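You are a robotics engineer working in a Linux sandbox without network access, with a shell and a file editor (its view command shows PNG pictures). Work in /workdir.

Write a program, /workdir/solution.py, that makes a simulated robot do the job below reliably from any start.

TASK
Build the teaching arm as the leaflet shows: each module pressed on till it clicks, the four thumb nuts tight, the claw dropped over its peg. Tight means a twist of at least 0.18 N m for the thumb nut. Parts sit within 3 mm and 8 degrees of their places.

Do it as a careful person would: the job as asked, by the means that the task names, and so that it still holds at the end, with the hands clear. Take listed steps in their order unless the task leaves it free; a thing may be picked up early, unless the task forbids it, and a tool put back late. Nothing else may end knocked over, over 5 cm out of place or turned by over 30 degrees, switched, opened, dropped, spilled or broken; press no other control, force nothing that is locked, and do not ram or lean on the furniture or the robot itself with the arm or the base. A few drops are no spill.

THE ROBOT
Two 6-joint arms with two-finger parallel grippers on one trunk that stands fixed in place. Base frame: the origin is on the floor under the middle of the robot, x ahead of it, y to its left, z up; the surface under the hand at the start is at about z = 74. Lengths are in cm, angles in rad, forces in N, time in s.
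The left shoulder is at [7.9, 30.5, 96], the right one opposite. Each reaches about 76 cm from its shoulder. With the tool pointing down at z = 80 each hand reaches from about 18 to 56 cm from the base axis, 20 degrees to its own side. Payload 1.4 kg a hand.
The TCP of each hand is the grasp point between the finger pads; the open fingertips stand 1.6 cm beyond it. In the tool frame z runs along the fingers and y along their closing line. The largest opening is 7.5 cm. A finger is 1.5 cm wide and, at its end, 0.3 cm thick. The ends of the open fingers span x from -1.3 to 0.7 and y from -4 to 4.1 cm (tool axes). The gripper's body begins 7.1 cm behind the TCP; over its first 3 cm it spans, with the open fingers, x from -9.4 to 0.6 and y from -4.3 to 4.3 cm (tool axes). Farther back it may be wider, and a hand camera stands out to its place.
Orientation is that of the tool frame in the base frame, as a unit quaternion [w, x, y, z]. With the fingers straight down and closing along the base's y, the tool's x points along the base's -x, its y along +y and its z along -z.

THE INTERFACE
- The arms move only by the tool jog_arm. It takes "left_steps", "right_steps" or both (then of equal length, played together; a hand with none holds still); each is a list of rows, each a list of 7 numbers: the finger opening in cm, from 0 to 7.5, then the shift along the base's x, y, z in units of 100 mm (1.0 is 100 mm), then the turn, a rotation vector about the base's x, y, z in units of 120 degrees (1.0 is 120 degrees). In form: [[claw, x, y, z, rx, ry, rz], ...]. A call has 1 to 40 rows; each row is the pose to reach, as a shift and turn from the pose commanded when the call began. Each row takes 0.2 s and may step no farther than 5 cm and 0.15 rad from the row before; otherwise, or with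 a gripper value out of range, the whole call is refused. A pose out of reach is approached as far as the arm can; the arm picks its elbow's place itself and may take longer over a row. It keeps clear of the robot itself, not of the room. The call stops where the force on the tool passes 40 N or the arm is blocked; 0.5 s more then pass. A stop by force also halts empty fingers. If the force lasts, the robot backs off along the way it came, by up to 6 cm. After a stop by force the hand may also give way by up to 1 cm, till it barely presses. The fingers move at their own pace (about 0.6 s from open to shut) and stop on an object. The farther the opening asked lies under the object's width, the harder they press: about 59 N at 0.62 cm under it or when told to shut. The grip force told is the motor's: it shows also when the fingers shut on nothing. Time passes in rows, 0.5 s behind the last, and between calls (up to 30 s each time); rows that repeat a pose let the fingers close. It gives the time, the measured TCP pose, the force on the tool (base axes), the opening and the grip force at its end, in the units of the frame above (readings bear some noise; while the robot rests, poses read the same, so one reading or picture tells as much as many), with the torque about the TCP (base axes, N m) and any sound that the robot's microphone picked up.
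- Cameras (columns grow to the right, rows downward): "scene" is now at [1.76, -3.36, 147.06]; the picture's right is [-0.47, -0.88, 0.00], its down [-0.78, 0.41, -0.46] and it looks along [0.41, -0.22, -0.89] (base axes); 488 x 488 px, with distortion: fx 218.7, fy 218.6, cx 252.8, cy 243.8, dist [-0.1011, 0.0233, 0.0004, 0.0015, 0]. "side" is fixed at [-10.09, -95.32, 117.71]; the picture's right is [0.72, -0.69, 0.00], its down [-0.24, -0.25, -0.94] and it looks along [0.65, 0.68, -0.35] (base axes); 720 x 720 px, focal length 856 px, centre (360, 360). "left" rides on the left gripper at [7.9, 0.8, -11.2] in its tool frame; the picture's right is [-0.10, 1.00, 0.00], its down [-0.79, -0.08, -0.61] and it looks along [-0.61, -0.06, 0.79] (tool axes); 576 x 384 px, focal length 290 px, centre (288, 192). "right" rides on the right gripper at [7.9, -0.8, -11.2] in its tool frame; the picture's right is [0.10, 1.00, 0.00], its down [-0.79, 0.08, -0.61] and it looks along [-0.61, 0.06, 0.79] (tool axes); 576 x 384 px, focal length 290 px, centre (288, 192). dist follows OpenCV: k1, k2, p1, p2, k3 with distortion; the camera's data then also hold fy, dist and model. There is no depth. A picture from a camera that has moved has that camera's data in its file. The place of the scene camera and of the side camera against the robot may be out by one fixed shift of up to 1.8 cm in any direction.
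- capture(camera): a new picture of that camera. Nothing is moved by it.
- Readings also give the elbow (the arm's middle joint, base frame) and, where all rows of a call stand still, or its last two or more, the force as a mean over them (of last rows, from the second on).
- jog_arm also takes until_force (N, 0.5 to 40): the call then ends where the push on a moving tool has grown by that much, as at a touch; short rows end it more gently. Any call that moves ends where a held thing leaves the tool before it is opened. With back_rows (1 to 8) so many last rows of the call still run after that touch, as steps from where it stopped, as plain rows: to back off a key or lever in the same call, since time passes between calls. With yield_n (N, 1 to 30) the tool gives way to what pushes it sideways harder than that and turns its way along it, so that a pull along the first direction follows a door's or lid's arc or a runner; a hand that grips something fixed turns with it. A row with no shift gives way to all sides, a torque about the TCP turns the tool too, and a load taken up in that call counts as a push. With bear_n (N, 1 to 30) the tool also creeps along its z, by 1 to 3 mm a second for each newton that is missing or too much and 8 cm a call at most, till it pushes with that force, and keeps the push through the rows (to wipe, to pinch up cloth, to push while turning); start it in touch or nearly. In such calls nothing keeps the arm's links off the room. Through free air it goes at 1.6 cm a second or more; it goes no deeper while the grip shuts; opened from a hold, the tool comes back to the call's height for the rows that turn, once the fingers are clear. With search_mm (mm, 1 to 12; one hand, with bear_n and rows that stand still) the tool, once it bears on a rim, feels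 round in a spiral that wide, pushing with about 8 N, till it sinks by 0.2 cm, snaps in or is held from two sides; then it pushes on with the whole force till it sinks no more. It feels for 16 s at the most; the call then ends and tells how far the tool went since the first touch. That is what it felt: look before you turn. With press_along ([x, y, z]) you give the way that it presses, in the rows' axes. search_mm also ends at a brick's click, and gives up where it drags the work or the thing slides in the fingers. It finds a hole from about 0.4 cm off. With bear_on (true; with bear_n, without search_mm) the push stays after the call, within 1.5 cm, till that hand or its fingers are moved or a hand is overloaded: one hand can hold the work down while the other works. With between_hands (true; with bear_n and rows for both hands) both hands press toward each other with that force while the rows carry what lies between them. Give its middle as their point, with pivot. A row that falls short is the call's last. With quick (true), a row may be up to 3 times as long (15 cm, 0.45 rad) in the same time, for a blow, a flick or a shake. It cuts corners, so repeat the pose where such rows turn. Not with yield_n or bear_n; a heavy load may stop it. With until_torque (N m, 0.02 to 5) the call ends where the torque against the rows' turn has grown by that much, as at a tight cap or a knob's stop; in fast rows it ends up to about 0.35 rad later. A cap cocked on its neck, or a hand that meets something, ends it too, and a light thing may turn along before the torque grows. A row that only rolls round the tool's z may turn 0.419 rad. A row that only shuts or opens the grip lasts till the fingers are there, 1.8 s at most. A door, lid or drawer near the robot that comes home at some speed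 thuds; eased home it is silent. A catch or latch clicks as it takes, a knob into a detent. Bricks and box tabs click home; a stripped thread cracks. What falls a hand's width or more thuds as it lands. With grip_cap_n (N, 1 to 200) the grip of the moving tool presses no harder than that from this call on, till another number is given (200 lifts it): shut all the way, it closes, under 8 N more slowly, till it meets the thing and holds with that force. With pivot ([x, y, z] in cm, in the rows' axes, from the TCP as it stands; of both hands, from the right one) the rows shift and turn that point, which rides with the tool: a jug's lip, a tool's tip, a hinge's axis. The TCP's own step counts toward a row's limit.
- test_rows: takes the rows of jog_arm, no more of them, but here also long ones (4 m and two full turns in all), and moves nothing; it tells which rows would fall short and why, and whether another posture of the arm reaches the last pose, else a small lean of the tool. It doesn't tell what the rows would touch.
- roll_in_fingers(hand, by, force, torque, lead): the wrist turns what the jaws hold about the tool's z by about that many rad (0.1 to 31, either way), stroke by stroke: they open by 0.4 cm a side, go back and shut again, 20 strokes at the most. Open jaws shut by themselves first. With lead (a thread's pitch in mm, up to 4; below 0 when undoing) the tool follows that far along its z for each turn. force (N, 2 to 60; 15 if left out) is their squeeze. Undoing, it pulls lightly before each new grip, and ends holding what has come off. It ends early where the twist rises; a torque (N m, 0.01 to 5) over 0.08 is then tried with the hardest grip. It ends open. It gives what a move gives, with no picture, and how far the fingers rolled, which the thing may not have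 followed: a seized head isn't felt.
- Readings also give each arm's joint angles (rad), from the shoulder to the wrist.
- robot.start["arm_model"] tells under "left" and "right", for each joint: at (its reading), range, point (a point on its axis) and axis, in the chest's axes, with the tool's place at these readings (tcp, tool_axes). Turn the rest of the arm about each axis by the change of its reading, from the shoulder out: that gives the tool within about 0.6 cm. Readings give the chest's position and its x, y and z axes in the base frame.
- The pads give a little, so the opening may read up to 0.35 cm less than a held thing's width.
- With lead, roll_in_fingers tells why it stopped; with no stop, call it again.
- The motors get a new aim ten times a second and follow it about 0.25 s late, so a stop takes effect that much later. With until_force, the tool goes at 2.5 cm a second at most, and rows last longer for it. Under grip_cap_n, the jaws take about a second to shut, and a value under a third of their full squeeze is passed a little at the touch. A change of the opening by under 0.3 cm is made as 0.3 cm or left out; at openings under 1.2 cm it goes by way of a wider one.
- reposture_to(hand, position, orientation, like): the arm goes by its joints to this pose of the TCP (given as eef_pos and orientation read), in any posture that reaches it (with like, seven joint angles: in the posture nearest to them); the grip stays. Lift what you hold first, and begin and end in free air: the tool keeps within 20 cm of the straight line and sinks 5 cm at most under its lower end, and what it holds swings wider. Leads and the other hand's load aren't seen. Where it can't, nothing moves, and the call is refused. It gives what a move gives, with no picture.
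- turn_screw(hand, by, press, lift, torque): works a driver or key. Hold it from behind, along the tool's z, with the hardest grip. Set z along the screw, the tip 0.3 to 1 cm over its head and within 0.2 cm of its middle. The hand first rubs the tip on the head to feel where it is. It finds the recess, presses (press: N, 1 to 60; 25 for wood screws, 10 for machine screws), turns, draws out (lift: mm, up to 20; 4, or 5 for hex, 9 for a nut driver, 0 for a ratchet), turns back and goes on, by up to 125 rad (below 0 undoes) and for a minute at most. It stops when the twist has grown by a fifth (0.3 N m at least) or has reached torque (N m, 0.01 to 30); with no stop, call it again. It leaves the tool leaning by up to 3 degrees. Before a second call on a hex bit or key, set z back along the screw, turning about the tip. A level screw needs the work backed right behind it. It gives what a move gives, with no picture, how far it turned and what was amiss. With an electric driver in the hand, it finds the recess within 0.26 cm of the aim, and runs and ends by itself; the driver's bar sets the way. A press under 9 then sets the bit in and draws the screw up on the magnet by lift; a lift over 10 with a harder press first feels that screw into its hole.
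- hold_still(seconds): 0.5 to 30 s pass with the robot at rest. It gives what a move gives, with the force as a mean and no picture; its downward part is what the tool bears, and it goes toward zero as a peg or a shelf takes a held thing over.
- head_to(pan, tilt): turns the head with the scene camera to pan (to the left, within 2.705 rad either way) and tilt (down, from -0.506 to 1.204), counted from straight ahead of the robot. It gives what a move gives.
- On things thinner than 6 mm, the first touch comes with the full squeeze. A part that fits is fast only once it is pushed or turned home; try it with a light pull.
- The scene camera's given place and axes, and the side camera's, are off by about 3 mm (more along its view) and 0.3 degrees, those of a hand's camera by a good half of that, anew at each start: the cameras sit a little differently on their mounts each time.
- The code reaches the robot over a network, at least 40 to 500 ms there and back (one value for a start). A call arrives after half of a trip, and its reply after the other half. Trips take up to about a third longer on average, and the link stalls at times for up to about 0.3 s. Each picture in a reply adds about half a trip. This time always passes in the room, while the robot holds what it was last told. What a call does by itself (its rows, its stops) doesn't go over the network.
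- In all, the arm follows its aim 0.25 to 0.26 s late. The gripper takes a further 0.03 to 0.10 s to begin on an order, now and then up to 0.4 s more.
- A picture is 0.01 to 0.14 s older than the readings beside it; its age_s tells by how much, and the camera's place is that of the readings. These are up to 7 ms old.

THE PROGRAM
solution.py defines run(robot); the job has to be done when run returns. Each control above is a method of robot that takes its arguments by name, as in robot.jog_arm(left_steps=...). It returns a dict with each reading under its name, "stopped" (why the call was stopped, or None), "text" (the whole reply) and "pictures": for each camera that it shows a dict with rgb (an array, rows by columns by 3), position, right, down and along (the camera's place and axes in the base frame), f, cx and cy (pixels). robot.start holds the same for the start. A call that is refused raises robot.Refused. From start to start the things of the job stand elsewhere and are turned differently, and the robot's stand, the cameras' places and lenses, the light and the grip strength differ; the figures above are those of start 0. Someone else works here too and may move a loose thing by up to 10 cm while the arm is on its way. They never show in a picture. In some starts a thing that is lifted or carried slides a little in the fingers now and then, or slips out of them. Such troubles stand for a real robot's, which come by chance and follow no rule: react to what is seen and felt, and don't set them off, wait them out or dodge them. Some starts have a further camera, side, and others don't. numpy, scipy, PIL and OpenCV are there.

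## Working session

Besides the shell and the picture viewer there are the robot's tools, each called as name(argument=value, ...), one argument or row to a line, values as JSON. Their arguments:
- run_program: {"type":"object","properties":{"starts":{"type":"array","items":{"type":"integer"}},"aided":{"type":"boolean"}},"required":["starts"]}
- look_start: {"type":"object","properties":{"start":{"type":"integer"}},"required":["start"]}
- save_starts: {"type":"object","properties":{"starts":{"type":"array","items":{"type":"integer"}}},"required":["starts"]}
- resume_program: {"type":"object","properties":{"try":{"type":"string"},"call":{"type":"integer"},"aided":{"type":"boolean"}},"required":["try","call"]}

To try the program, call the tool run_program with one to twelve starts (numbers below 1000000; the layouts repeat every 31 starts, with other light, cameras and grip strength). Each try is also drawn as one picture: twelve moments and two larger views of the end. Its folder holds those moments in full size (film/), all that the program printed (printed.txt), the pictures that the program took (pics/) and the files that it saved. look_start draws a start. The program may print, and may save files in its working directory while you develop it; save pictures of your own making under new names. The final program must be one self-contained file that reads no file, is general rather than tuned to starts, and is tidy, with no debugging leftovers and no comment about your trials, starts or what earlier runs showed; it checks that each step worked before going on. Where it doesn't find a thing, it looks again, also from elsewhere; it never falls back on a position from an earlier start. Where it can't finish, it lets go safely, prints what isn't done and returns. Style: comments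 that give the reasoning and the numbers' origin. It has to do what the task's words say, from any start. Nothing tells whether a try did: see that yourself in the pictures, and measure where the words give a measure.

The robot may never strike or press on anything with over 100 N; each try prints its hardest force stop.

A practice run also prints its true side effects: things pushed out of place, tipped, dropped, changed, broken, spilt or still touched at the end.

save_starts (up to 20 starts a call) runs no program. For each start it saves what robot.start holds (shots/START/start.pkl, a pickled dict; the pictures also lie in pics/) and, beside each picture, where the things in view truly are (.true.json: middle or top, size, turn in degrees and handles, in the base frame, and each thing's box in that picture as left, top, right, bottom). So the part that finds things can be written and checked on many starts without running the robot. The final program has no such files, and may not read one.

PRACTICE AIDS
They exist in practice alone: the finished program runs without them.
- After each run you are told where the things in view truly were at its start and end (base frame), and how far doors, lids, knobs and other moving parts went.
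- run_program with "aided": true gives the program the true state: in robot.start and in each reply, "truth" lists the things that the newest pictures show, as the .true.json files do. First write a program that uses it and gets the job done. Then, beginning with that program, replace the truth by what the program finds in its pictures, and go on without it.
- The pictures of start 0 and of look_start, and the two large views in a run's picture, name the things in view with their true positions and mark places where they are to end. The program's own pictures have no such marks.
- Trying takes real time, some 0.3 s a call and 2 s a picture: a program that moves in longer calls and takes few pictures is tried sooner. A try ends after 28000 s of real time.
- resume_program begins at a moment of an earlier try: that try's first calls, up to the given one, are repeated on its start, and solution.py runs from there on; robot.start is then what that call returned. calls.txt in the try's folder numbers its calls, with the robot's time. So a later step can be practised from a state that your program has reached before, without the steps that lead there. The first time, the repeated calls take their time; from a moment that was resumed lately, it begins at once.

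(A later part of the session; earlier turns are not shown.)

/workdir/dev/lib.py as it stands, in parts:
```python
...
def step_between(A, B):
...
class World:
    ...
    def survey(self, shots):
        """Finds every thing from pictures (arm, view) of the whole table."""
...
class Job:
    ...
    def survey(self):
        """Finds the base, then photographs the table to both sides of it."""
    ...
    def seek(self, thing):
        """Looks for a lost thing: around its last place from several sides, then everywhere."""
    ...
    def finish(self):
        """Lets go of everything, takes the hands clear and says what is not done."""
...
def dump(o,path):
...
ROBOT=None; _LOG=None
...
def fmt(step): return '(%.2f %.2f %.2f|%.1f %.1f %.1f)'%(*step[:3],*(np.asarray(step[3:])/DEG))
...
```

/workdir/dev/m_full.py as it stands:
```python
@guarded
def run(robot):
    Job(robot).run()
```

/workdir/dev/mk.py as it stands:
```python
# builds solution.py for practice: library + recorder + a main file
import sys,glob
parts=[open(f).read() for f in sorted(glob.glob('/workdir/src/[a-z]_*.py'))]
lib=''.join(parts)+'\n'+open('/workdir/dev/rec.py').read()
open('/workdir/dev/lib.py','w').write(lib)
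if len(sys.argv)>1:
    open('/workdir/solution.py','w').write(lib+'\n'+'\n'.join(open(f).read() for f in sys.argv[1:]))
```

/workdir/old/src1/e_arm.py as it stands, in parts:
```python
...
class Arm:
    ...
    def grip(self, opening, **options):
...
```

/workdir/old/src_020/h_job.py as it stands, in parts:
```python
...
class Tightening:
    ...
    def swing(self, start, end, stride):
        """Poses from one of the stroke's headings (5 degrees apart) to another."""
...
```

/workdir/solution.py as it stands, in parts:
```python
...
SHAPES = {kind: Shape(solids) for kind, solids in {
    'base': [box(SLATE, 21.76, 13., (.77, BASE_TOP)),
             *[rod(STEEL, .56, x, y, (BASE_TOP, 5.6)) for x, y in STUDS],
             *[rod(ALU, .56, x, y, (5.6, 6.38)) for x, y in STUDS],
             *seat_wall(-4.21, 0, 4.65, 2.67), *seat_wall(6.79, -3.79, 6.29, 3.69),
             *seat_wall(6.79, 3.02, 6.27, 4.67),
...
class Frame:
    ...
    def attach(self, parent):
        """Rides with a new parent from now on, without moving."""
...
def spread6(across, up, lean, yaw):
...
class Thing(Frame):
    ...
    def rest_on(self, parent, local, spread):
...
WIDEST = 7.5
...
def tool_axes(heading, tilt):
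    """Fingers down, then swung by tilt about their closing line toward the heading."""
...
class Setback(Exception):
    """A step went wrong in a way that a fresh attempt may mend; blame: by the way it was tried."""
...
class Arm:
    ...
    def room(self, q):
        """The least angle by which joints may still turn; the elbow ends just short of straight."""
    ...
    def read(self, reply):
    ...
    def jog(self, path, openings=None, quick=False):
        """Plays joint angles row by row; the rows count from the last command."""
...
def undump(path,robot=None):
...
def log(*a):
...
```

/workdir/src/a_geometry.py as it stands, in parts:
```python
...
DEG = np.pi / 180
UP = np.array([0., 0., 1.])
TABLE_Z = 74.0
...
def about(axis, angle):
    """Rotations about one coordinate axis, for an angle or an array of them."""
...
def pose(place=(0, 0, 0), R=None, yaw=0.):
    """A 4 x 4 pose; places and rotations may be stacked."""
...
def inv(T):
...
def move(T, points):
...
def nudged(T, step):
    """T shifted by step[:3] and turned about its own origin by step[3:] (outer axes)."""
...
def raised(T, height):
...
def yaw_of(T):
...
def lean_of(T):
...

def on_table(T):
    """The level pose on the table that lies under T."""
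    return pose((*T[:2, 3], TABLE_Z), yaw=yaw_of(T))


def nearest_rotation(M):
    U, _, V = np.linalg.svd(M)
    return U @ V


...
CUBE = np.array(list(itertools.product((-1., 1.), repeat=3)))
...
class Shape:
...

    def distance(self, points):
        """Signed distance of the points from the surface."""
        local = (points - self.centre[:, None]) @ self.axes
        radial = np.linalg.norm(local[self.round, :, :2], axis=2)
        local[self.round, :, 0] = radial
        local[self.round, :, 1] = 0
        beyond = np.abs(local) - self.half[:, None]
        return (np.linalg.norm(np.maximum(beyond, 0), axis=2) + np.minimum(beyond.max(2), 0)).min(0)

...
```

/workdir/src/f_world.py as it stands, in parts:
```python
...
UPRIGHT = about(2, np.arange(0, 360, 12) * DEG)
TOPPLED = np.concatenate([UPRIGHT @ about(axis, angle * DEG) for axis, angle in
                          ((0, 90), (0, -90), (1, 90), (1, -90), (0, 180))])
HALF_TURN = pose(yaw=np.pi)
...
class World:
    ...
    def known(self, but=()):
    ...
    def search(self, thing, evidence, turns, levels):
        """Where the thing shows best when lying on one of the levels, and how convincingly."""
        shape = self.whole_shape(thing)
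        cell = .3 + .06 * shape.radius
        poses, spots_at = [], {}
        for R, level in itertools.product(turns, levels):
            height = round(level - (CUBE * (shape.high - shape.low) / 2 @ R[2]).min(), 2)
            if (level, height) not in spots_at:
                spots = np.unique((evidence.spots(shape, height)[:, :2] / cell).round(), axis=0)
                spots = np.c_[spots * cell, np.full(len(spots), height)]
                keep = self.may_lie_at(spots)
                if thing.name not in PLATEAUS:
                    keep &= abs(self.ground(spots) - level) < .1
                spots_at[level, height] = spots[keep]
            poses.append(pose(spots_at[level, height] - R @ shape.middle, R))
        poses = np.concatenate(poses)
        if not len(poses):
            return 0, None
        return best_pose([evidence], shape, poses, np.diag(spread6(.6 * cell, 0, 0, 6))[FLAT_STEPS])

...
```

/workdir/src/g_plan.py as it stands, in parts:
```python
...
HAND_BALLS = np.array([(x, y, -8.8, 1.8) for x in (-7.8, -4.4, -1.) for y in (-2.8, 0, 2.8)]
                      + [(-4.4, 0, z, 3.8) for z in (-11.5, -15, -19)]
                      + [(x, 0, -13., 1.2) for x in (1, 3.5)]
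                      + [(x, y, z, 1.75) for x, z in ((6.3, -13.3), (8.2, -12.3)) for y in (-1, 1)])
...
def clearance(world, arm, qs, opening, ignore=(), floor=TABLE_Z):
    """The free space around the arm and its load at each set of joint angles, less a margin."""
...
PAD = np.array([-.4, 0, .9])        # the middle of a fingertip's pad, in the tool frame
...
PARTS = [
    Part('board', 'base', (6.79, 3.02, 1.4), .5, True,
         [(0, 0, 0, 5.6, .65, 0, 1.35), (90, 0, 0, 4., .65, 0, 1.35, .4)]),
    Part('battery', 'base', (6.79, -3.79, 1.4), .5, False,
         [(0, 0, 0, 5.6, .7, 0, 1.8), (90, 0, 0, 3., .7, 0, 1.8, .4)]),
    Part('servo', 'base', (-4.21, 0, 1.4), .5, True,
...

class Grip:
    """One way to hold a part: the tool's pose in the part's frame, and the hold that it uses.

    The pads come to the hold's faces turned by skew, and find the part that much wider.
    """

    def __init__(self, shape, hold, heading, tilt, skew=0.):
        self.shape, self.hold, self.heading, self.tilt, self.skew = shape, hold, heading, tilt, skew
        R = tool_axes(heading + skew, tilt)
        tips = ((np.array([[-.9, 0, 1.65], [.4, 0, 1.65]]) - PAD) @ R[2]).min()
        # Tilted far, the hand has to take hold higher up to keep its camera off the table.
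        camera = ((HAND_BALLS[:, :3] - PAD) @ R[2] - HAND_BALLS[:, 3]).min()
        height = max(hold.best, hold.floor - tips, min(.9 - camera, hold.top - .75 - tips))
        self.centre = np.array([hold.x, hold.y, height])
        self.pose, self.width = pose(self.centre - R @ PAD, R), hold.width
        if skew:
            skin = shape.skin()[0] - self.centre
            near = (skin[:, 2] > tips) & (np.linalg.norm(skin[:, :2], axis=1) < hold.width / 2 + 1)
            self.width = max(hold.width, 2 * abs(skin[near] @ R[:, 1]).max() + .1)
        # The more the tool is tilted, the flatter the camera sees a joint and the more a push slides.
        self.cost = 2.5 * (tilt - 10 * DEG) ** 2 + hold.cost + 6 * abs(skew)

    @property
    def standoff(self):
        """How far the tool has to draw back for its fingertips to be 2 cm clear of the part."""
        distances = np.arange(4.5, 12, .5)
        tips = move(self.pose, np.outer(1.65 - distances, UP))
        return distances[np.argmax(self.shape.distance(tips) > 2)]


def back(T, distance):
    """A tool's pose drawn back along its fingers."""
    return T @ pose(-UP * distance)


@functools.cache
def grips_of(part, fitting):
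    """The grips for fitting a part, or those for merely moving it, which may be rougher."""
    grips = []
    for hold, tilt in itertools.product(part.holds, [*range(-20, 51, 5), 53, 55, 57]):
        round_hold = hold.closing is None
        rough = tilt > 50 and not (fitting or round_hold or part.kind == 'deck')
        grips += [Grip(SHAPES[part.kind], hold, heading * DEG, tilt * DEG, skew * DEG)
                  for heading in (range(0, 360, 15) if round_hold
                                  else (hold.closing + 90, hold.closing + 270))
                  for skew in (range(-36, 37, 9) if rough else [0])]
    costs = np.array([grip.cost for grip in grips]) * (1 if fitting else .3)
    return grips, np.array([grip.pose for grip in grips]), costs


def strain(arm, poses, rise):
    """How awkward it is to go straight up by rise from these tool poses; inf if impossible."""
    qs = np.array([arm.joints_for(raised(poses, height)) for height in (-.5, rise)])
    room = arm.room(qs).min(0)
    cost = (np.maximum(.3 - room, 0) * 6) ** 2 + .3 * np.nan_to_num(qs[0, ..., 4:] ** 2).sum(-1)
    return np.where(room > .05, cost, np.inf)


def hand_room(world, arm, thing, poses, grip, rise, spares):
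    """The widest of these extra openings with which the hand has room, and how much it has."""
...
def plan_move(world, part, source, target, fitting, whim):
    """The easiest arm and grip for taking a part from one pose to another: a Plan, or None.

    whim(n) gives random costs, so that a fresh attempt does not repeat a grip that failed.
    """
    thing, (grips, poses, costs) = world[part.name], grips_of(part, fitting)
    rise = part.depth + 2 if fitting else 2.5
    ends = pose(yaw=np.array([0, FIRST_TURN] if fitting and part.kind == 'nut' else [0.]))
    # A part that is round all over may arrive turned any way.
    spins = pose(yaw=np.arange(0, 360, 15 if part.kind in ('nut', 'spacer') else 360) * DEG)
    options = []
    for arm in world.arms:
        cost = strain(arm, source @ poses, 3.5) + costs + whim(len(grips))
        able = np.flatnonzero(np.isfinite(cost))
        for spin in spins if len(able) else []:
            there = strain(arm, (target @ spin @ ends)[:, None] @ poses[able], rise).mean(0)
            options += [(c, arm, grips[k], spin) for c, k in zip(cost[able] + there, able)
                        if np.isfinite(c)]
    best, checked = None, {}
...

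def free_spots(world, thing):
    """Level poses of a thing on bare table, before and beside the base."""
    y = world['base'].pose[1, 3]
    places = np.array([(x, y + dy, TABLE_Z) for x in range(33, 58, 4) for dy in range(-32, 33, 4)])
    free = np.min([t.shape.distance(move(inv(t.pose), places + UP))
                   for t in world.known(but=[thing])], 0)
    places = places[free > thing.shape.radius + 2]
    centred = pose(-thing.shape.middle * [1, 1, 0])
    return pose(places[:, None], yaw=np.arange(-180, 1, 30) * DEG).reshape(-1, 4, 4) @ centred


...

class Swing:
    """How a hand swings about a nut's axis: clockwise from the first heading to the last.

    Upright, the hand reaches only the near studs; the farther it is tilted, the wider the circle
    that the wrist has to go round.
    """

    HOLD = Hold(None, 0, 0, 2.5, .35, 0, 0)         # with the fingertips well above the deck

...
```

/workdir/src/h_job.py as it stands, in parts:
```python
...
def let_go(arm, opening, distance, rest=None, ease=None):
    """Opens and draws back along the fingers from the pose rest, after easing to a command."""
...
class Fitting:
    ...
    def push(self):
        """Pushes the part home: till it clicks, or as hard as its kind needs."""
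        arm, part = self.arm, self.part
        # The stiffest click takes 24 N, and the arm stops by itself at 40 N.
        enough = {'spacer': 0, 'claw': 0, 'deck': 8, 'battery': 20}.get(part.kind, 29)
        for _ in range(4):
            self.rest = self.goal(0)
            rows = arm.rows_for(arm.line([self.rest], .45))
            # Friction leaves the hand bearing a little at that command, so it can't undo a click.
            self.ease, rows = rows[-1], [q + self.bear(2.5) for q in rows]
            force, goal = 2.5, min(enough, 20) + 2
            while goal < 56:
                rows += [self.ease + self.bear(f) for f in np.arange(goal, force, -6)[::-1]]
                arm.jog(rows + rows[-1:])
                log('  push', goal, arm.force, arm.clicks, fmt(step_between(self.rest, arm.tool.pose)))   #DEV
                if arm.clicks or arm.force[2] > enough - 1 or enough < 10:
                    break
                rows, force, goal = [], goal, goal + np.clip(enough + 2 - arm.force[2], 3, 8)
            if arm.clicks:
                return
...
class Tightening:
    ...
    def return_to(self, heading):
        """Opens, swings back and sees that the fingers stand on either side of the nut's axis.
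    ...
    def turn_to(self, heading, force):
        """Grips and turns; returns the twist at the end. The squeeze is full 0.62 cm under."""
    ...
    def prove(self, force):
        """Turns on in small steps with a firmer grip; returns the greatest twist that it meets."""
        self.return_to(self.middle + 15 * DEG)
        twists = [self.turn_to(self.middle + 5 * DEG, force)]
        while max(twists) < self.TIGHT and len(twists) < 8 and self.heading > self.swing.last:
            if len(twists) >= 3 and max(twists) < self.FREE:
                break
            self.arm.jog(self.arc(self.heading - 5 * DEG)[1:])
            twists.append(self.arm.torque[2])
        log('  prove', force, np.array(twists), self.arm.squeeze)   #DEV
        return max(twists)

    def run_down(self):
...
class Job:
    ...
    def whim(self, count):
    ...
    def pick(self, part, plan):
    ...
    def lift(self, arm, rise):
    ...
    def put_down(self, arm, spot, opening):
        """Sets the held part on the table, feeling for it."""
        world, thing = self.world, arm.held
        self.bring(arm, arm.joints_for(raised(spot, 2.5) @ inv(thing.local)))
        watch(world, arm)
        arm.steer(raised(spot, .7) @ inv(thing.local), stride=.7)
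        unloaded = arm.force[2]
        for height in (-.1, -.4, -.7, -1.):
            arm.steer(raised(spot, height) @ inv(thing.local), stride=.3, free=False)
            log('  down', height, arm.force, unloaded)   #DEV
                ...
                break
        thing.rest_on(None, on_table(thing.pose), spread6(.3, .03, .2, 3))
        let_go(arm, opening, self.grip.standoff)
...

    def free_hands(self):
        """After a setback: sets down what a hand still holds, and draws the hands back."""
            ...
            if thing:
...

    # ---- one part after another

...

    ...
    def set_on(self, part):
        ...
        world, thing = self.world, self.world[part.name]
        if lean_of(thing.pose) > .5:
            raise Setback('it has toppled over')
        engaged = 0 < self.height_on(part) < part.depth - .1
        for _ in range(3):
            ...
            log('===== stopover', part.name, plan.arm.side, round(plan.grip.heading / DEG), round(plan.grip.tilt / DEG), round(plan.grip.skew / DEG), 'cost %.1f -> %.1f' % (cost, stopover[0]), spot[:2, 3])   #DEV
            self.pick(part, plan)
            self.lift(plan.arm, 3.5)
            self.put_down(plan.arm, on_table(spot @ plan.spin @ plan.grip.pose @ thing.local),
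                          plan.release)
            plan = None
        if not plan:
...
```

```bash
cd /workdir; cp -r src old/src_025; python - <<'EOF'
def sub(p,a,b,n=1):
    s=open(p).read(); assert s.count(a)>=1,(p,a); assert n==0 or s.count(a)==n,(p,a,s.count(a)); open(p,'w').write(s.replace(a,b))
G='src/a_geometry.py'
sub(G,'''def on_table(T):
    """The level pose on the table that lies under T."""
    return pose((*T[:2, 3], TABLE_Z), yaw=yaw_of(T))


''','')
sub(G,'''def nearest_rotation(M):''','''# The six ways to lie on a table: upright, on one of four sides, upside down.
RESTS = np.array([about(axis, angle * DEG) for axis, angle in
                  ((0, 0), (0, 90), (0, -90), (1, 90), (1, -90), (0, 180))]).round()


def rest_of(T):
    """The number of the way to lie that a pose is nearest to."""
    return int((RESTS[:, 2] @ T[2, :3]).argmax())


def nearest_rotation(M):''')
sub(G,'''    def distance(self, points):''','''    def extent(self, direction):
        """How far the shape's box reaches back and forth along a direction."""
        reach = (self.middle + CUBE * (self.high - self.low) / 2) @ direction
        return reach.min(), reach.max()

    def on_table(self, T):
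        """The pose under T in which the shape lies flat on the table."""
        rest = RESTS[rest_of(T)]
        return pose((*T[:2, 3], TABLE_Z - self.extent(rest[2])[0]),
                    about(2, yaw_of(T[:3, :3] @ rest.T)) @ rest)

    def distance(self, points):''')
W='src/f_world.py'
sub(W,'''TOPPLED = np.concatenate([UPRIGHT @ about(axis, angle * DEG) for axis, angle in
                          ((0, 90), (0, -90), (1, 90), (1, -90), (0, 180))])''','''TOPPLED = np.concatenate([UPRIGHT @ rest for rest in RESTS[1:]])''')
sub(W,'''height = round(level - (CUBE * (shape.high - shape.low) / 2 @ R[2]).min(), 2)''','''height = round(level + np.ptp(shape.extent(R[2])) / 2, 2)''')
P='src/g_plan.py'
s=open(P).read()
a=s.index('class Grip:'); b=s.index('    @property\n    def standoff')
s=s[:a]+'''class Grip:
    """One way to hold a part: the tool's pose in the part's frame, and the hold that it uses.

    The pads come to the hold's faces turned by skew, and find the part that much wider. They sit
    high enough for the hand to clear the table in each of the given ways for the part to lie.
    """

    TIPS = np.array([[-.9, 0, 1.65], [.4, 0, 1.65]])

    def __init__(self, shape, hold, heading, tilt, skew=0., rests=(0,)):
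        self.shape, self.hold, self.heading, self.tilt, self.skew = shape, hold, heading, tilt, skew
        R = tool_axes(heading + skew, tilt)
        self.centre = np.array([hold.x, hold.y, (hold.floor + hold.top) / 2])
        for rest in rests:
            up = RESTS[rest][2]
            ground, top = shape.extent(up)
            floor, best, top = ((ground + .25, self.centre @ up, top - .1) if rest
                                else (hold.floor, hold.best, hold.top))
            tips = ((self.TIPS - PAD) @ (up @ R)).min()
            # Tilted far, the hand has to take hold higher up to keep its camera off the table.
            camera = ((HAND_BALLS[:, :3] - PAD) @ (up @ R) - HAND_BALLS[:, 3]).min()
            height = max(best, floor - tips, min(ground + .9 - camera, top - .75 - tips))
            self.centre += up * (height - self.centre @ up)
        self.pose, self.width = pose(self.centre - R @ PAD, R), hold.width
        if skew:
            skin = shape.skin()[0] - self.centre
            near = (skin[:, 2] > tips) & (np.linalg.norm(skin[:, :2], axis=1) < hold.width / 2 + 1)
            self.width = max(hold.width, 2 * abs(skin[near] @ R[:, 1]).max() + .1)
        # The more the tool is tilted, the flatter the camera sees a joint and the more a push slides.
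        slants = np.arctan2(*-(RESTS[list(rests), 2] @ R)[:, [0, 2]].T)
        self.cost = 2.5 * ((slants - 10 * DEG) ** 2).max() + hold.cost + 6 * abs(skew)

'''+s[b:]
a=s.index('def strain(')
s=s[:a]+'''@functools.cache
def toppled_grips(part, rests):
    """The grips that serve both of two ways to lie: closing level, and tilted 55 degrees at most."""
    ups, grips = RESTS[list(rests), 2], []
    for hold, heading, tilt in itertools.product(part.holds, range(0, 360, 90), range(-180, 180, 5)):
        R = tool_axes(heading * DEG, tilt * DEG)
        if ((hold.closing is None or (heading - hold.closing) % 180)
                and abs(ups @ R[:, 1]).max() < .1 and (ups @ R[:, 2]).max() < -.57):
            grips.append(Grip(SHAPES[part.kind], hold, heading * DEG, tilt * DEG, rests=rests))
    return (grips, np.array([grip.pose for grip in grips]).reshape(-1, 4, 4),
            .3 * np.array([grip.cost for grip in grips]))


'''+s[a:]
s=s.replace('''    thing, (grips, poses, costs) = world[part.name], grips_of(part, fitting)
''','''    thing, rests = world[part.name], (rest_of(source), rest_of(target))
    grips, poses, costs = toppled_grips(part, rests) if any(rests) else grips_of(part, fitting)
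''')
s=s.replace('''    spins = pose(yaw=np.arange(0, 360, 15 if part.kind in ('nut', 'spacer') else 360) * DEG)
''','''    any_way = part.kind in ('nut', 'spacer') and not rests[1]
    spins = pose(yaw=np.arange(0, 360, 15 if any_way else 360) * DEG)
''')
a=s.index('def free_spots('); b=s.index('class Swing:')
s=s[:a]+'''def free_spots(world, thing, rest=0):
    """Poses of a thing that lies in this way on bare table, before and beside the base."""
    shape, y = thing.shape, world['base'].pose[1, 3]
    places = np.array([(x, y + dy, TABLE_Z) for x in range(33, 58, 4) for dy in range(-32, 33, 4)])
    free = np.min([t.shape.distance(move(inv(t.pose), places + UP))
                   for t in world.known(but=[thing])], 0)
    places = places[free > shape.radius + 2] + UP * np.ptp(shape.extent(RESTS[rest][2])) / 2
    turns = about(2, np.arange(0, 360, 30) * DEG) @ RESTS[rest]
    return pose(places[:, None], turns).reshape(-1, 4, 4) @ pose(-shape.middle)


def rough_costs(world, grips, spots, end=None, rise=3.5):
    """For each spot the least cost of having a part there, and at the pose end in the same grip."""
    (_, poses, costs), least = grips, np.full(len(spots), np.inf)
    for arm in world.arms:
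        cost = costs if end is None else costs + strain(arm, end @ poses, rise)
        best = [k for k in np.argsort(cost)[:14] if np.isfinite(cost[k])]
        if best and len(spots):
            through = strain(arm, spots[:, None] @ poses[best], 3.5) + cost[best]
            least = np.minimum(least, through.min(1))
    return least


def plan_stopover(world, part, source, target, whim):
    """A spot on the table by way of which a part reaches its seat with ease.

    The hand takes a new grip there, or the other hand takes over. Returns the cost of the second
    move, the spot and the plan of the first move, or None.
    """
    spots = free_spots(world, world[part.name])
    total = (.5 * rough_costs(world, grips_of(part, False), spots, source) + whim(len(spots))
             + rough_costs(world, grips_of(part, True), spots, target, part.depth + 2))
    found = []
    for k in np.argsort(total)[:60:3]:
        first = np.isfinite(total[k]) and plan_move(world, part, source, spots[k], False, whim)
        second = first and plan_move(world, part, spots[k], target, True, whim)
        if second:
            found.append((second.cost + .2 * first.cost, spots[k], first))
        if len(found) == 3:
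            break
    return min(found, key=lambda option: option[0], default=None)


def plan_righting(world, part, source, whim):
    """The spot and plan for tipping a toppled part a quarter turn nearer to upright.

    The hand comes tilted one way and leaves tilted the other. Where the part points the wrong way
    for that, the plan only lays it down turned round.
    """
    rest = rest_of(source)
    for new in [*(range(1, 5) if rest == 5 else [0]), rest]:
        spots = free_spots(world, world[part.name], new)
        total = rough_costs(world, toppled_grips(part, (rest, new)), spots, source)
        if 0 < new < 5:
            total += rough_costs(world, toppled_grips(part, (new, 0)), spots)
        for k in np.argsort(total + whim(len(spots)))[:45:3]:
            plan = np.isfinite(total[k]) and plan_move(world, part, source, spots[k], False, whim)
            if plan:
                return spots[k], plan
    raise Setback('no hand can stand it up')


'''+s[b:]
open(P,'w').write(s)
H='src/h_job.py'
sub(H,'thing.rest_on(None, on_table(thing.pose), spread6(.3, .03, .2, 3))','thing.rest_on(None, thing.shape.on_table(thing.pose), spread6(.3, .03, .2, 3))')
s=open(H).read()
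a=s.index('    def free_hands(self):'); b=s.index('    # ---- one part after another')
s=s[:a]+'''    def relay(self, part, spot, plan):
        """Takes a part to another spot on the table."""
        thing = self.world[part.name]
        self.pick(part, plan)
        self.lift(plan.arm, 3.5)
        arrival = spot @ plan.spin @ plan.grip.pose @ thing.local
        self.put_down(plan.arm, thing.shape.on_table(arrival), plan.release)

    def set_aside(self, arm):
        """Puts the held part on a free spot that leaves the hand room, lying as it does now."""
        thing = arm.held
        spots = free_spots(self.world, thing, rest_of(thing.pose))
        grasps = spots @ inv(thing.local)
        rooms = [(*hand_room(self.world, arm, thing, [raised(grasps[k], .4)], self.grip, 2.5, (1.4,)),
                  spots[k]) for k in np.argsort(strain(arm, grasps, 3.5))[:40]]
        opening, _, spot = max(rooms, key=lambda room: min(room[1], .1))
        self.put_down(arm, spot, opening)

    def free_hands(self):
        """After a setback: sets down what a hand still holds, and draws the hands back."""
        world = self.world
        for arm in world.arms:
            thing = arm.held
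            if thing:
                arm.jog([arm.aim] * 2)
            if thing and arm.gap < self.grip.hold.width - .6:
                # It has slipped out, and lies somewhere below.
                thing.rest_on(None, thing.shape.on_table(thing.pose), spread6(1, .05, .5, 6))
                arm.held, thing.found = None, False
            elif thing:
                self.set_aside(arm)
            elif clearance(world, arm, arm.q, arm.gap)[0] < .5:
                let_go(arm, max(arm.opening, min(arm.gap + 1.2, WIDEST)), 4)

'''+s[b:]
s=s.replace('''        if lean_of(thing.pose) > .5:
            raise Setback('it has toppled over')
''','''        for _ in range(4):
            if rest_of(thing.pose):
                log('===== righting', part.name, rest_of(thing.pose))   #DEV
                self.relay(part, *plan_righting(world, part, thing.pose, self.whim))
        if rest_of(thing.pose):
            raise Setback('it lies toppled over')
''')
s=s.replace('''            self.pick(part, plan)
            self.lift(plan.arm, 3.5)
            self.put_down(plan.arm, on_table(spot @ plan.spin @ plan.grip.pose @ thing.local),
                          plan.release)
''','''            self.relay(part, spot, plan)
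''')
s=s.replace('''        """Turns on in small steps with a firmer grip; returns the greatest twist that it meets."""
        self.return_to(self.middle + 15 * DEG)
        twists = [self.turn_to(self.middle + 5 * DEG, force)]
        while max(twists) < self.TIGHT and len(twists) < 8 and self.heading > self.swing.last:
            if len(twists) >= 3 and max(twists) < self.FREE:
                break
''','''        """Turns on in small steps with a firmer grip; returns the twist that it twice reaches."""
        self.return_to(self.middle + 15 * DEG)
        twists = [0, self.turn_to(self.middle + 5 * DEG, force)]
        while sorted(twists)[-2] < self.TIGHT and len(twists) < 9 and self.heading > self.swing.last:
            if len(twists) > 3 and max(twists) < self.FREE:
                break
''').replace('''        return max(twists)
''','''        return sorted(twists)[-2]
''')
open(H,'w').write(s)
EOF
grep -n "on_table" src/*.py; cd dev; python mk.py m_full.py; python names.py /workdir/solution.py
cat > t_top.py <<'EOF'
from tools import *
rng=np.random.default_rng(1); whim=lambda n:np.zeros(n)
for s in map(int,sys.argv[1:]):
    W=undump(f'/workdir/dev/W{s}.pkl')
    for part in PARTS:
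        thing=W[part.name]; thing.found=True
        if part.kind in('servo','radio','shoulder','upper','elbow','head','battery','board','disc','forearm','claw') or part.name=='spacer 2':
          for rep in range(2):
            rest=5 if part.kind=='disc' else rng.choice([1,2,3,4,5] if part.kind in('radio','elbow','head') else [1,2,3,4] if part.kind in('servo','shoulder','upper','spacer') else [1,2,5])
            sp=free_spots(W,thing,rest); T=sp[rng.integers(len(sp))]@np.eye(4); T=nudged(T,np.r_[0,0,0,0,0,rng.uniform(-.26,.26)]); thing.rest_on(None,T,spread6(.1,0,0,1)); out=[]; t0=time.time()
            try:
                for _ in range(4):
                    if rest_of(thing.pose):
                        spot,plan=plan_righting(W,part,thing.pose,whim); R=(thing.pose@plan.grip.pose)[:3,:3]
                        out.append(f'{rest_of(thing.pose)}>{rest_of(spot)} {plan.arm.side[0]} pick{np.arctan2(-R[2,0],-R[2,2])/DEG:.0f} c{plan.cost:.1f} ctr{plan.grip.centre}')
                        thing.rest_on(None,spot@plan.spin,spread6(.1,0,0,1))
            except Setback as e: out.append('FAIL')
            print(s,part.name,rest,T[:2,3].round(),'%.1fs'%(time.time()-t0),' | '.join(out),flush=True)
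        if W['stand'].parent is thing: W['stand'].attach(None)
        thing.rest_on(W[part.host],part.seat,spread6(.07,.1,.7,1.5))
EOF
python t_top.py 3 16
```

```text
src/a_geometry.py:146:    def on_table(self, T):
src/c_vision.py:171:        self.on_table = np.zeros_like(blue)
src/c_vision.py:173:            cv2.fillConvexPoly(self.on_table, cv2.convexHull(cv2.findNonZero(blue)), 1)
src/c_vision.py:210:        free = (self.like[main].max(0) - self.back > 1.5) & (self.on_table > 0)
src/h_job.py:502:        thing.rest_on(None, thing.shape.on_table(thing.pose), spread6(.3, .03, .2, 3))
src/h_job.py:513:        self.put_down(plan.arm, thing.shape.on_table(arrival), plan.release)
src/h_job.py:534:                thing.rest_on(None, thing.shape.on_table(thing.pose), spread6(1, .05, .5, 6))
unused ['blame', 'io', 'merit', 'persistent_id', 'persistent_load', 'spread', 'undump']
unknown attrs ['Pickler', 'Unpickler', '__traceback__', '_getframe', 'cache', 'closing', 'co_name', 'equations', 'extract_tb', 'f_code', 'flush', 'format_exc', 'groupby', 'jog_arm', 'lineno', 'makedirs', 'namedtuple', 'process_time', 'product', 'release', 'spin', 'top', 'x', 'y']
3 board 2 [32. 22.] 0.1s 2>0 l pick-40 c2.3 ctr[0.   0.   1.74]
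3 board 1 [ 34. -17.] 0.1s 1>0 r pick45 c1.5 ctr[0.   0.   1.53]
3 battery 1 [34. 10.] 1.1s 1>1 l pick5 c0.4 ctr[0.   0.   1.25] | 1>0 l pick55 c0.8 ctr[0.   0.66 1.6 ]
3 battery 1 [ 41. -29.] 0.1s 1>0 r pick55 c1.6 ctr[0.   0.66 1.6 ]
3 servo 3 [ 40. -10.] 0.0s 3>0 l pick55 c1.1 ctr[-0.16  0.    2.2 ]
3 servo 4 [38. 20.] 0.0s 4>0 l pick55 c1.1 ctr[0.16 0.   2.2 ]
3 radio 5 [ 37. -34.] 0.2s 5>1 r pick-35 c1.0 ctr[0.   0.95 0.82] | 1>0 l pick-35 c0.7 ctr[0.   0.   2.12]
3 radio 1 [34. 26.] 0.8s 1>1 l pick10 c0.0 ctr[0.  0.  1.1] | 1>0 l pick55 c0.5 ctr[0.   0.95 1.2 ]
3 spacer 2 4 [ 35. -15.] 2.7s 4>4 l pick15 c0.1 ctr[0.49 0.   2.4 ] | 4>0 l pick50 c0.7 ctr[0.65 0.   2.6 ]
3 spacer 2 4 [31.  2.] 0.3s 4>4 l pick15 c0.3 ctr[0.49 0.   2.4 ] | 4>0 l pick-35 c0.5 ctr[0.46 0.   2.6 ]
3 disc 5 [ 33. -38.] 0.2s 5>1 r pick-35 c1.2 ctr[0.   0.   0.78] | 1>0 l pick-40 c0.8 ctr[0.   0.   1.34]
3 disc 5 [ 41. -30.] 0.3s 5>1 r pick50 c0.8 ctr[0.   0.   0.78] | 1>0 l pick55 c0.7 ctr[0.   0.   1.15]
3 shoulder 1 [ 58. -36.] 0.7s 1>1 r pick20 c1.1 ctr[0.   0.   1.93] | 1>0 r pick55 c0.6 ctr[0.   0.72 1.8 ]
3 shoulder 1 [42. 12.] 0.1s 1>0 l pick55 c0.7 ctr[0.   0.72 1.8 ]
3 upper 4 [35. 25.] 0.1s 4>0 r pick55 c0.6 ctr[0.64 0.   2.5 ]
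3 upper 2 [ 56. -24.] 0.1s 2>0 r pick55 c0.6 ctr[ 0.   -0.63  1.2 ]
3 elbow 2 [ 35. -10.] 1.3s 2>2 r pick5 c0.1 ctr[0.   0.   1.52] | 2>0 r pick55 c0.5 ctr[ 0.   -0.93  1.5 ]
3 elbow 3 [ 47. -37.] 0.3s 3>3 r pick5 c0.3 ctr[0.   0.   1.35] | 3>0 r pick-35 c0.7 ctr[0.   0.   2.12]
3 forearm 5 [ 54. -40.] 0.3s 5>2 r pick55 c1.3 ctr[0.   0.   0.51] | 2>0 l pick50 c1.7 ctr[ 0.   -0.15  2.7 ]
3 forearm 5 [35. 13.] 0.2s 5>1 r pick50 c1.3 ctr[0.   0.   1.29] | 1>0 l pick55 c0.6 ctr[0.   0.93 2.7 ]
3 head 2 [ 33. -23.] 0.1s 2>0 l pick55 c0.7 ctr[ 0.24 -0.84  1.6 ]
3 head 4 [ 52. -37.] 0.2s 4>4 r pick5 c0.2 ctr[0.   0.   1.32] | 4>0 r pick-35 c0.6 ctr[0.06 0.   2.12]
3 claw 5 [33. 16.] 1.0s 5>2 l pick-35 c1.0 ctr[0.   0.   1.04] | 2>0 r pick-35 c0.7 ctr[0.   0.   2.34]
3 claw 2 [35.  1.] 0.0s 2>0 l pick55 c1.1 ctr[0.   0.   2.15]
16 board 5 [41. -1.] 0.2s 5>1 r pick-35 c1.6 ctr[0.   0.17 1.  ] | 1>0 l pick-40 c1.5 ctr[0.   0.   1.74]
16 board 2 [ 45. -30.] 0.1s 2>0 r pick-40 c1.5 ctr[0.   0.   1.74]
16 battery 5 [ 45. -29.] 0.2s 5>1 r pick50 c1.4 ctr[0.   0.   0.44] | 1>0 l pick55 c0.9 ctr[0.   0.66 1.6 ]
16 battery 2 [ 44. -25.] 0.3s 2>2 r pick-0 c0.6 ctr[0.   0.   1.25] | 2>0 r pick-35 c0.9 ctr[0.   0.   2.12]
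16 servo 2 [ 32. -20.] 0.1s 2>0 r pick-35 c0.7 ctr[ 0.   -0.19  2.2 ]
16 servo 3 [48. -5.] 0.1s 3>0 r pick55 c0.7 ctr[-0.16  0.    2.2 ]
16 radio 2 [ 42. -25.] 0.1s 2>0 r pick55 c0.6 ctr[ 0.   -0.95  1.2 ]
16 radio 5 [ 33. -33.] 0.3s 5>1 l pick55 c0.8 ctr[ 0.    0.   -0.15] | 1>0 r pick55 c0.5 ctr[0.   0.95 1.2 ]
16 spacer 2 2 [ 43. -33.] 0.3s 2>2 r pick15 c0.2 ctr[ 0.   -0.49  2.4 ] | 2>0 r pick-35 c0.5 ctr[ 0.   -0.46  2.6 ]
16 spacer 2 4 [ 37. -27.] 0.1s 4>0 r pick-35 c1.0 ctr[0.46 0.   2.6 ]
16 disc 5 [ 45. -33.] 0.2s 5>1 r pick-35 c0.8 ctr[0.   0.   0.78] | 1>0 l pick-40 c1.3 ctr[0.   0.   1.34]
16 disc 5 [41.  3.] 0.2s 5>1 l pick55 c0.9 ctr[0.   0.   0.04] | 1>0 r pick55 c0.7 ctr[0.   0.   1.15]
16 shoulder 4 [31.  7.] 0.4s 4>4 r pick-0 c0.5 ctr[0.   0.   1.75] | 4>0 r pick-35 c0.6 ctr[0.   0.   2.12]
16 shoulder 2 [ 48. -15.] 0.0s 2>0 r pick-35 c1.5 ctr[0.   0.   2.12]
16 upper 3 [39.  6.] 0.1s 3>0 r pick55 c1.2 ctr[-0.64  0.    2.5 ]
16 upper 2 [ 42. -25.] 0.3s 2>2 r pick10 c0.0 ctr[0.   0.   3.02] | 2>0 r pick-35 c0.5 ctr[0.   0.   2.12]
16 elbow 5 [ 49. -21.] 0.3s 5>1 r pick-35 c1.0 ctr[0.   0.93 1.52] | 1>0 l pick-35 c0.6 ctr[0.   0.   2.12]
16 elbow 1 [ 45. -23.] 0.0s 1>0 r pick-35 c1.1 ctr[0.   0.   2.12]
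16 forearm 5 [48. -3.] 0.4s 5>2 r pick55 c0.7 ctr[0.   0.   0.51] | 2>0 l pick50 c0.9 ctr[ 0.   -0.15  2.7 ]
16 forearm 5 [ 51. -30.] 0.3s 5>1 r pick55 c1.0 ctr[0.   0.   0.51] | 1>0 l pick55 c0.7 ctr[0.   0.93 2.7 ]
16 head 4 [50. 16.] 0.1s 4>0 r pick55 c0.5 ctr[1.03 0.   1.3 ]
16 head 1 [38. 14.] 0.1s 1>0 l pick55 c1.0 ctr[0.24 0.84 1.6 ]
16 claw 1 [ 43. -20.] 0.1s 1>0 r pick-35 c1.4 ctr[0.   0.   2.34]
16 claw 2 [34.  3.] 0.1s 2>0 l pick-35 c1.0 ctr[0.   0.   2.34]
```

```bash
cd /workdir/runs; for d in 020_* 018_*; do echo $d $(tail -1 $d/log.txt); done; free -m; nproc
```

```text
020_start31 [143 264s] real 513 cpu 31
020_start32 [195 370s] real 585 cpu 41
020_start34 [258 436s] real 739 cpu 51
020_start41 [160 262s] real 481 cpu 35
020_start47 [271 468s] real 769 cpu 50
020_start48 [222 375s] real 735 cpu 46
020_start49 [325 608s] real 1143 cpu 67
020_start53 [199 340s] real 636 cpu 36
018_start12 [20 33s] real 57 cpu 11
018_start13 [22 28s] real 69 cpu 11
018_start15 [22 26s] real 65 cpu 11
018_start16 [21 25s] real 48 cpu 10
018_start18 [21 34s] real 70 cpu 11
018_start19 [21 30s] real 55 cpu 11
018_start20 [20 23s] real 58 cpu 11
018_start22 [22 34s] real 57 cpu 11
018_start23 [21 32s] real 69 cpu 11
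018_start24 [20 27s] real 66 cpu 12
018_start25 [20 24s] real 62 cpu 12
018_start27 [22 26s] real 66 cpu 11
               total        used        free      shared  buff/cache   available
Mem:            3984         349        3573          13         290        3634
Swap:              0           0           0
2
```

```bash
cd /workdir/dev; cat > m_mix.py <<'EOF'
def topple_test(job,names):
    job.survey(); world=job.world; rng=np.random.default_rng(5)
    for name in names:
        part=[p for p in PARTS if p.name==name][0]; thing=world[name]
        try:
            plan=None
            for _ in range(200):
                rest=int(rng.integers(1,5)); spots=free_spots(world,thing,rest); spot=spots[rng.integers(len(spots))]
                plan=plan_move(world,part,thing.pose,spot,False,job.whim)
                if plan: break
            log('##### topple',name,rest,spot[:2,3],plan is not None)
            job.relay(part,spot,plan); was=thing.pose
            thing.rest_on(None,pose((*(was[:2,3]+[2,1]),TABLE_Z),yaw=-1.5),spread6(1,.05,.5,6)); thing.found=False
            dump(job,f'j{ROBOT.n}_top{name[:3]}.pkl')
            job.seek(thing); log('##### found',rest_of(thing.pose),fmt(step_between(was,thing.pose)))
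            for _ in range(4):
                if rest_of(thing.pose):
                    spot,plan=plan_righting(world,part,thing.pose,job.whim); log('===== righting',name,rest_of(thing.pose),rest_of(spot),round(plan.grip.tilt/DEG))
                    job.relay(part,spot,plan)
            log('##### done',name,rest_of(thing.pose))
        except Setback as e:
            log('SETBACK',name,e,'|',' '.join(f'{f.name}:{f.lineno}' for f in traceback.extract_tb(e.__traceback__))); job.free_hands()
    job.finish()
@guarded
def run(robot):
    n=int(os.getcwd().split('_start')[-1]); job=Job(robot)
    if n<1000: job.run()
    else: topple_test(job,[['servo','spacer 1','head','radio'],['upper','elbow','shoulder','spacer 3'],['spacer 2','battery','claw','forearm']][n%3])
EOF
python mk.py m_mix.py; python -c "
for n in (1023,1033,1049): print(n%31,n%3)"
```

```text
0 0
10 1
26 2
```

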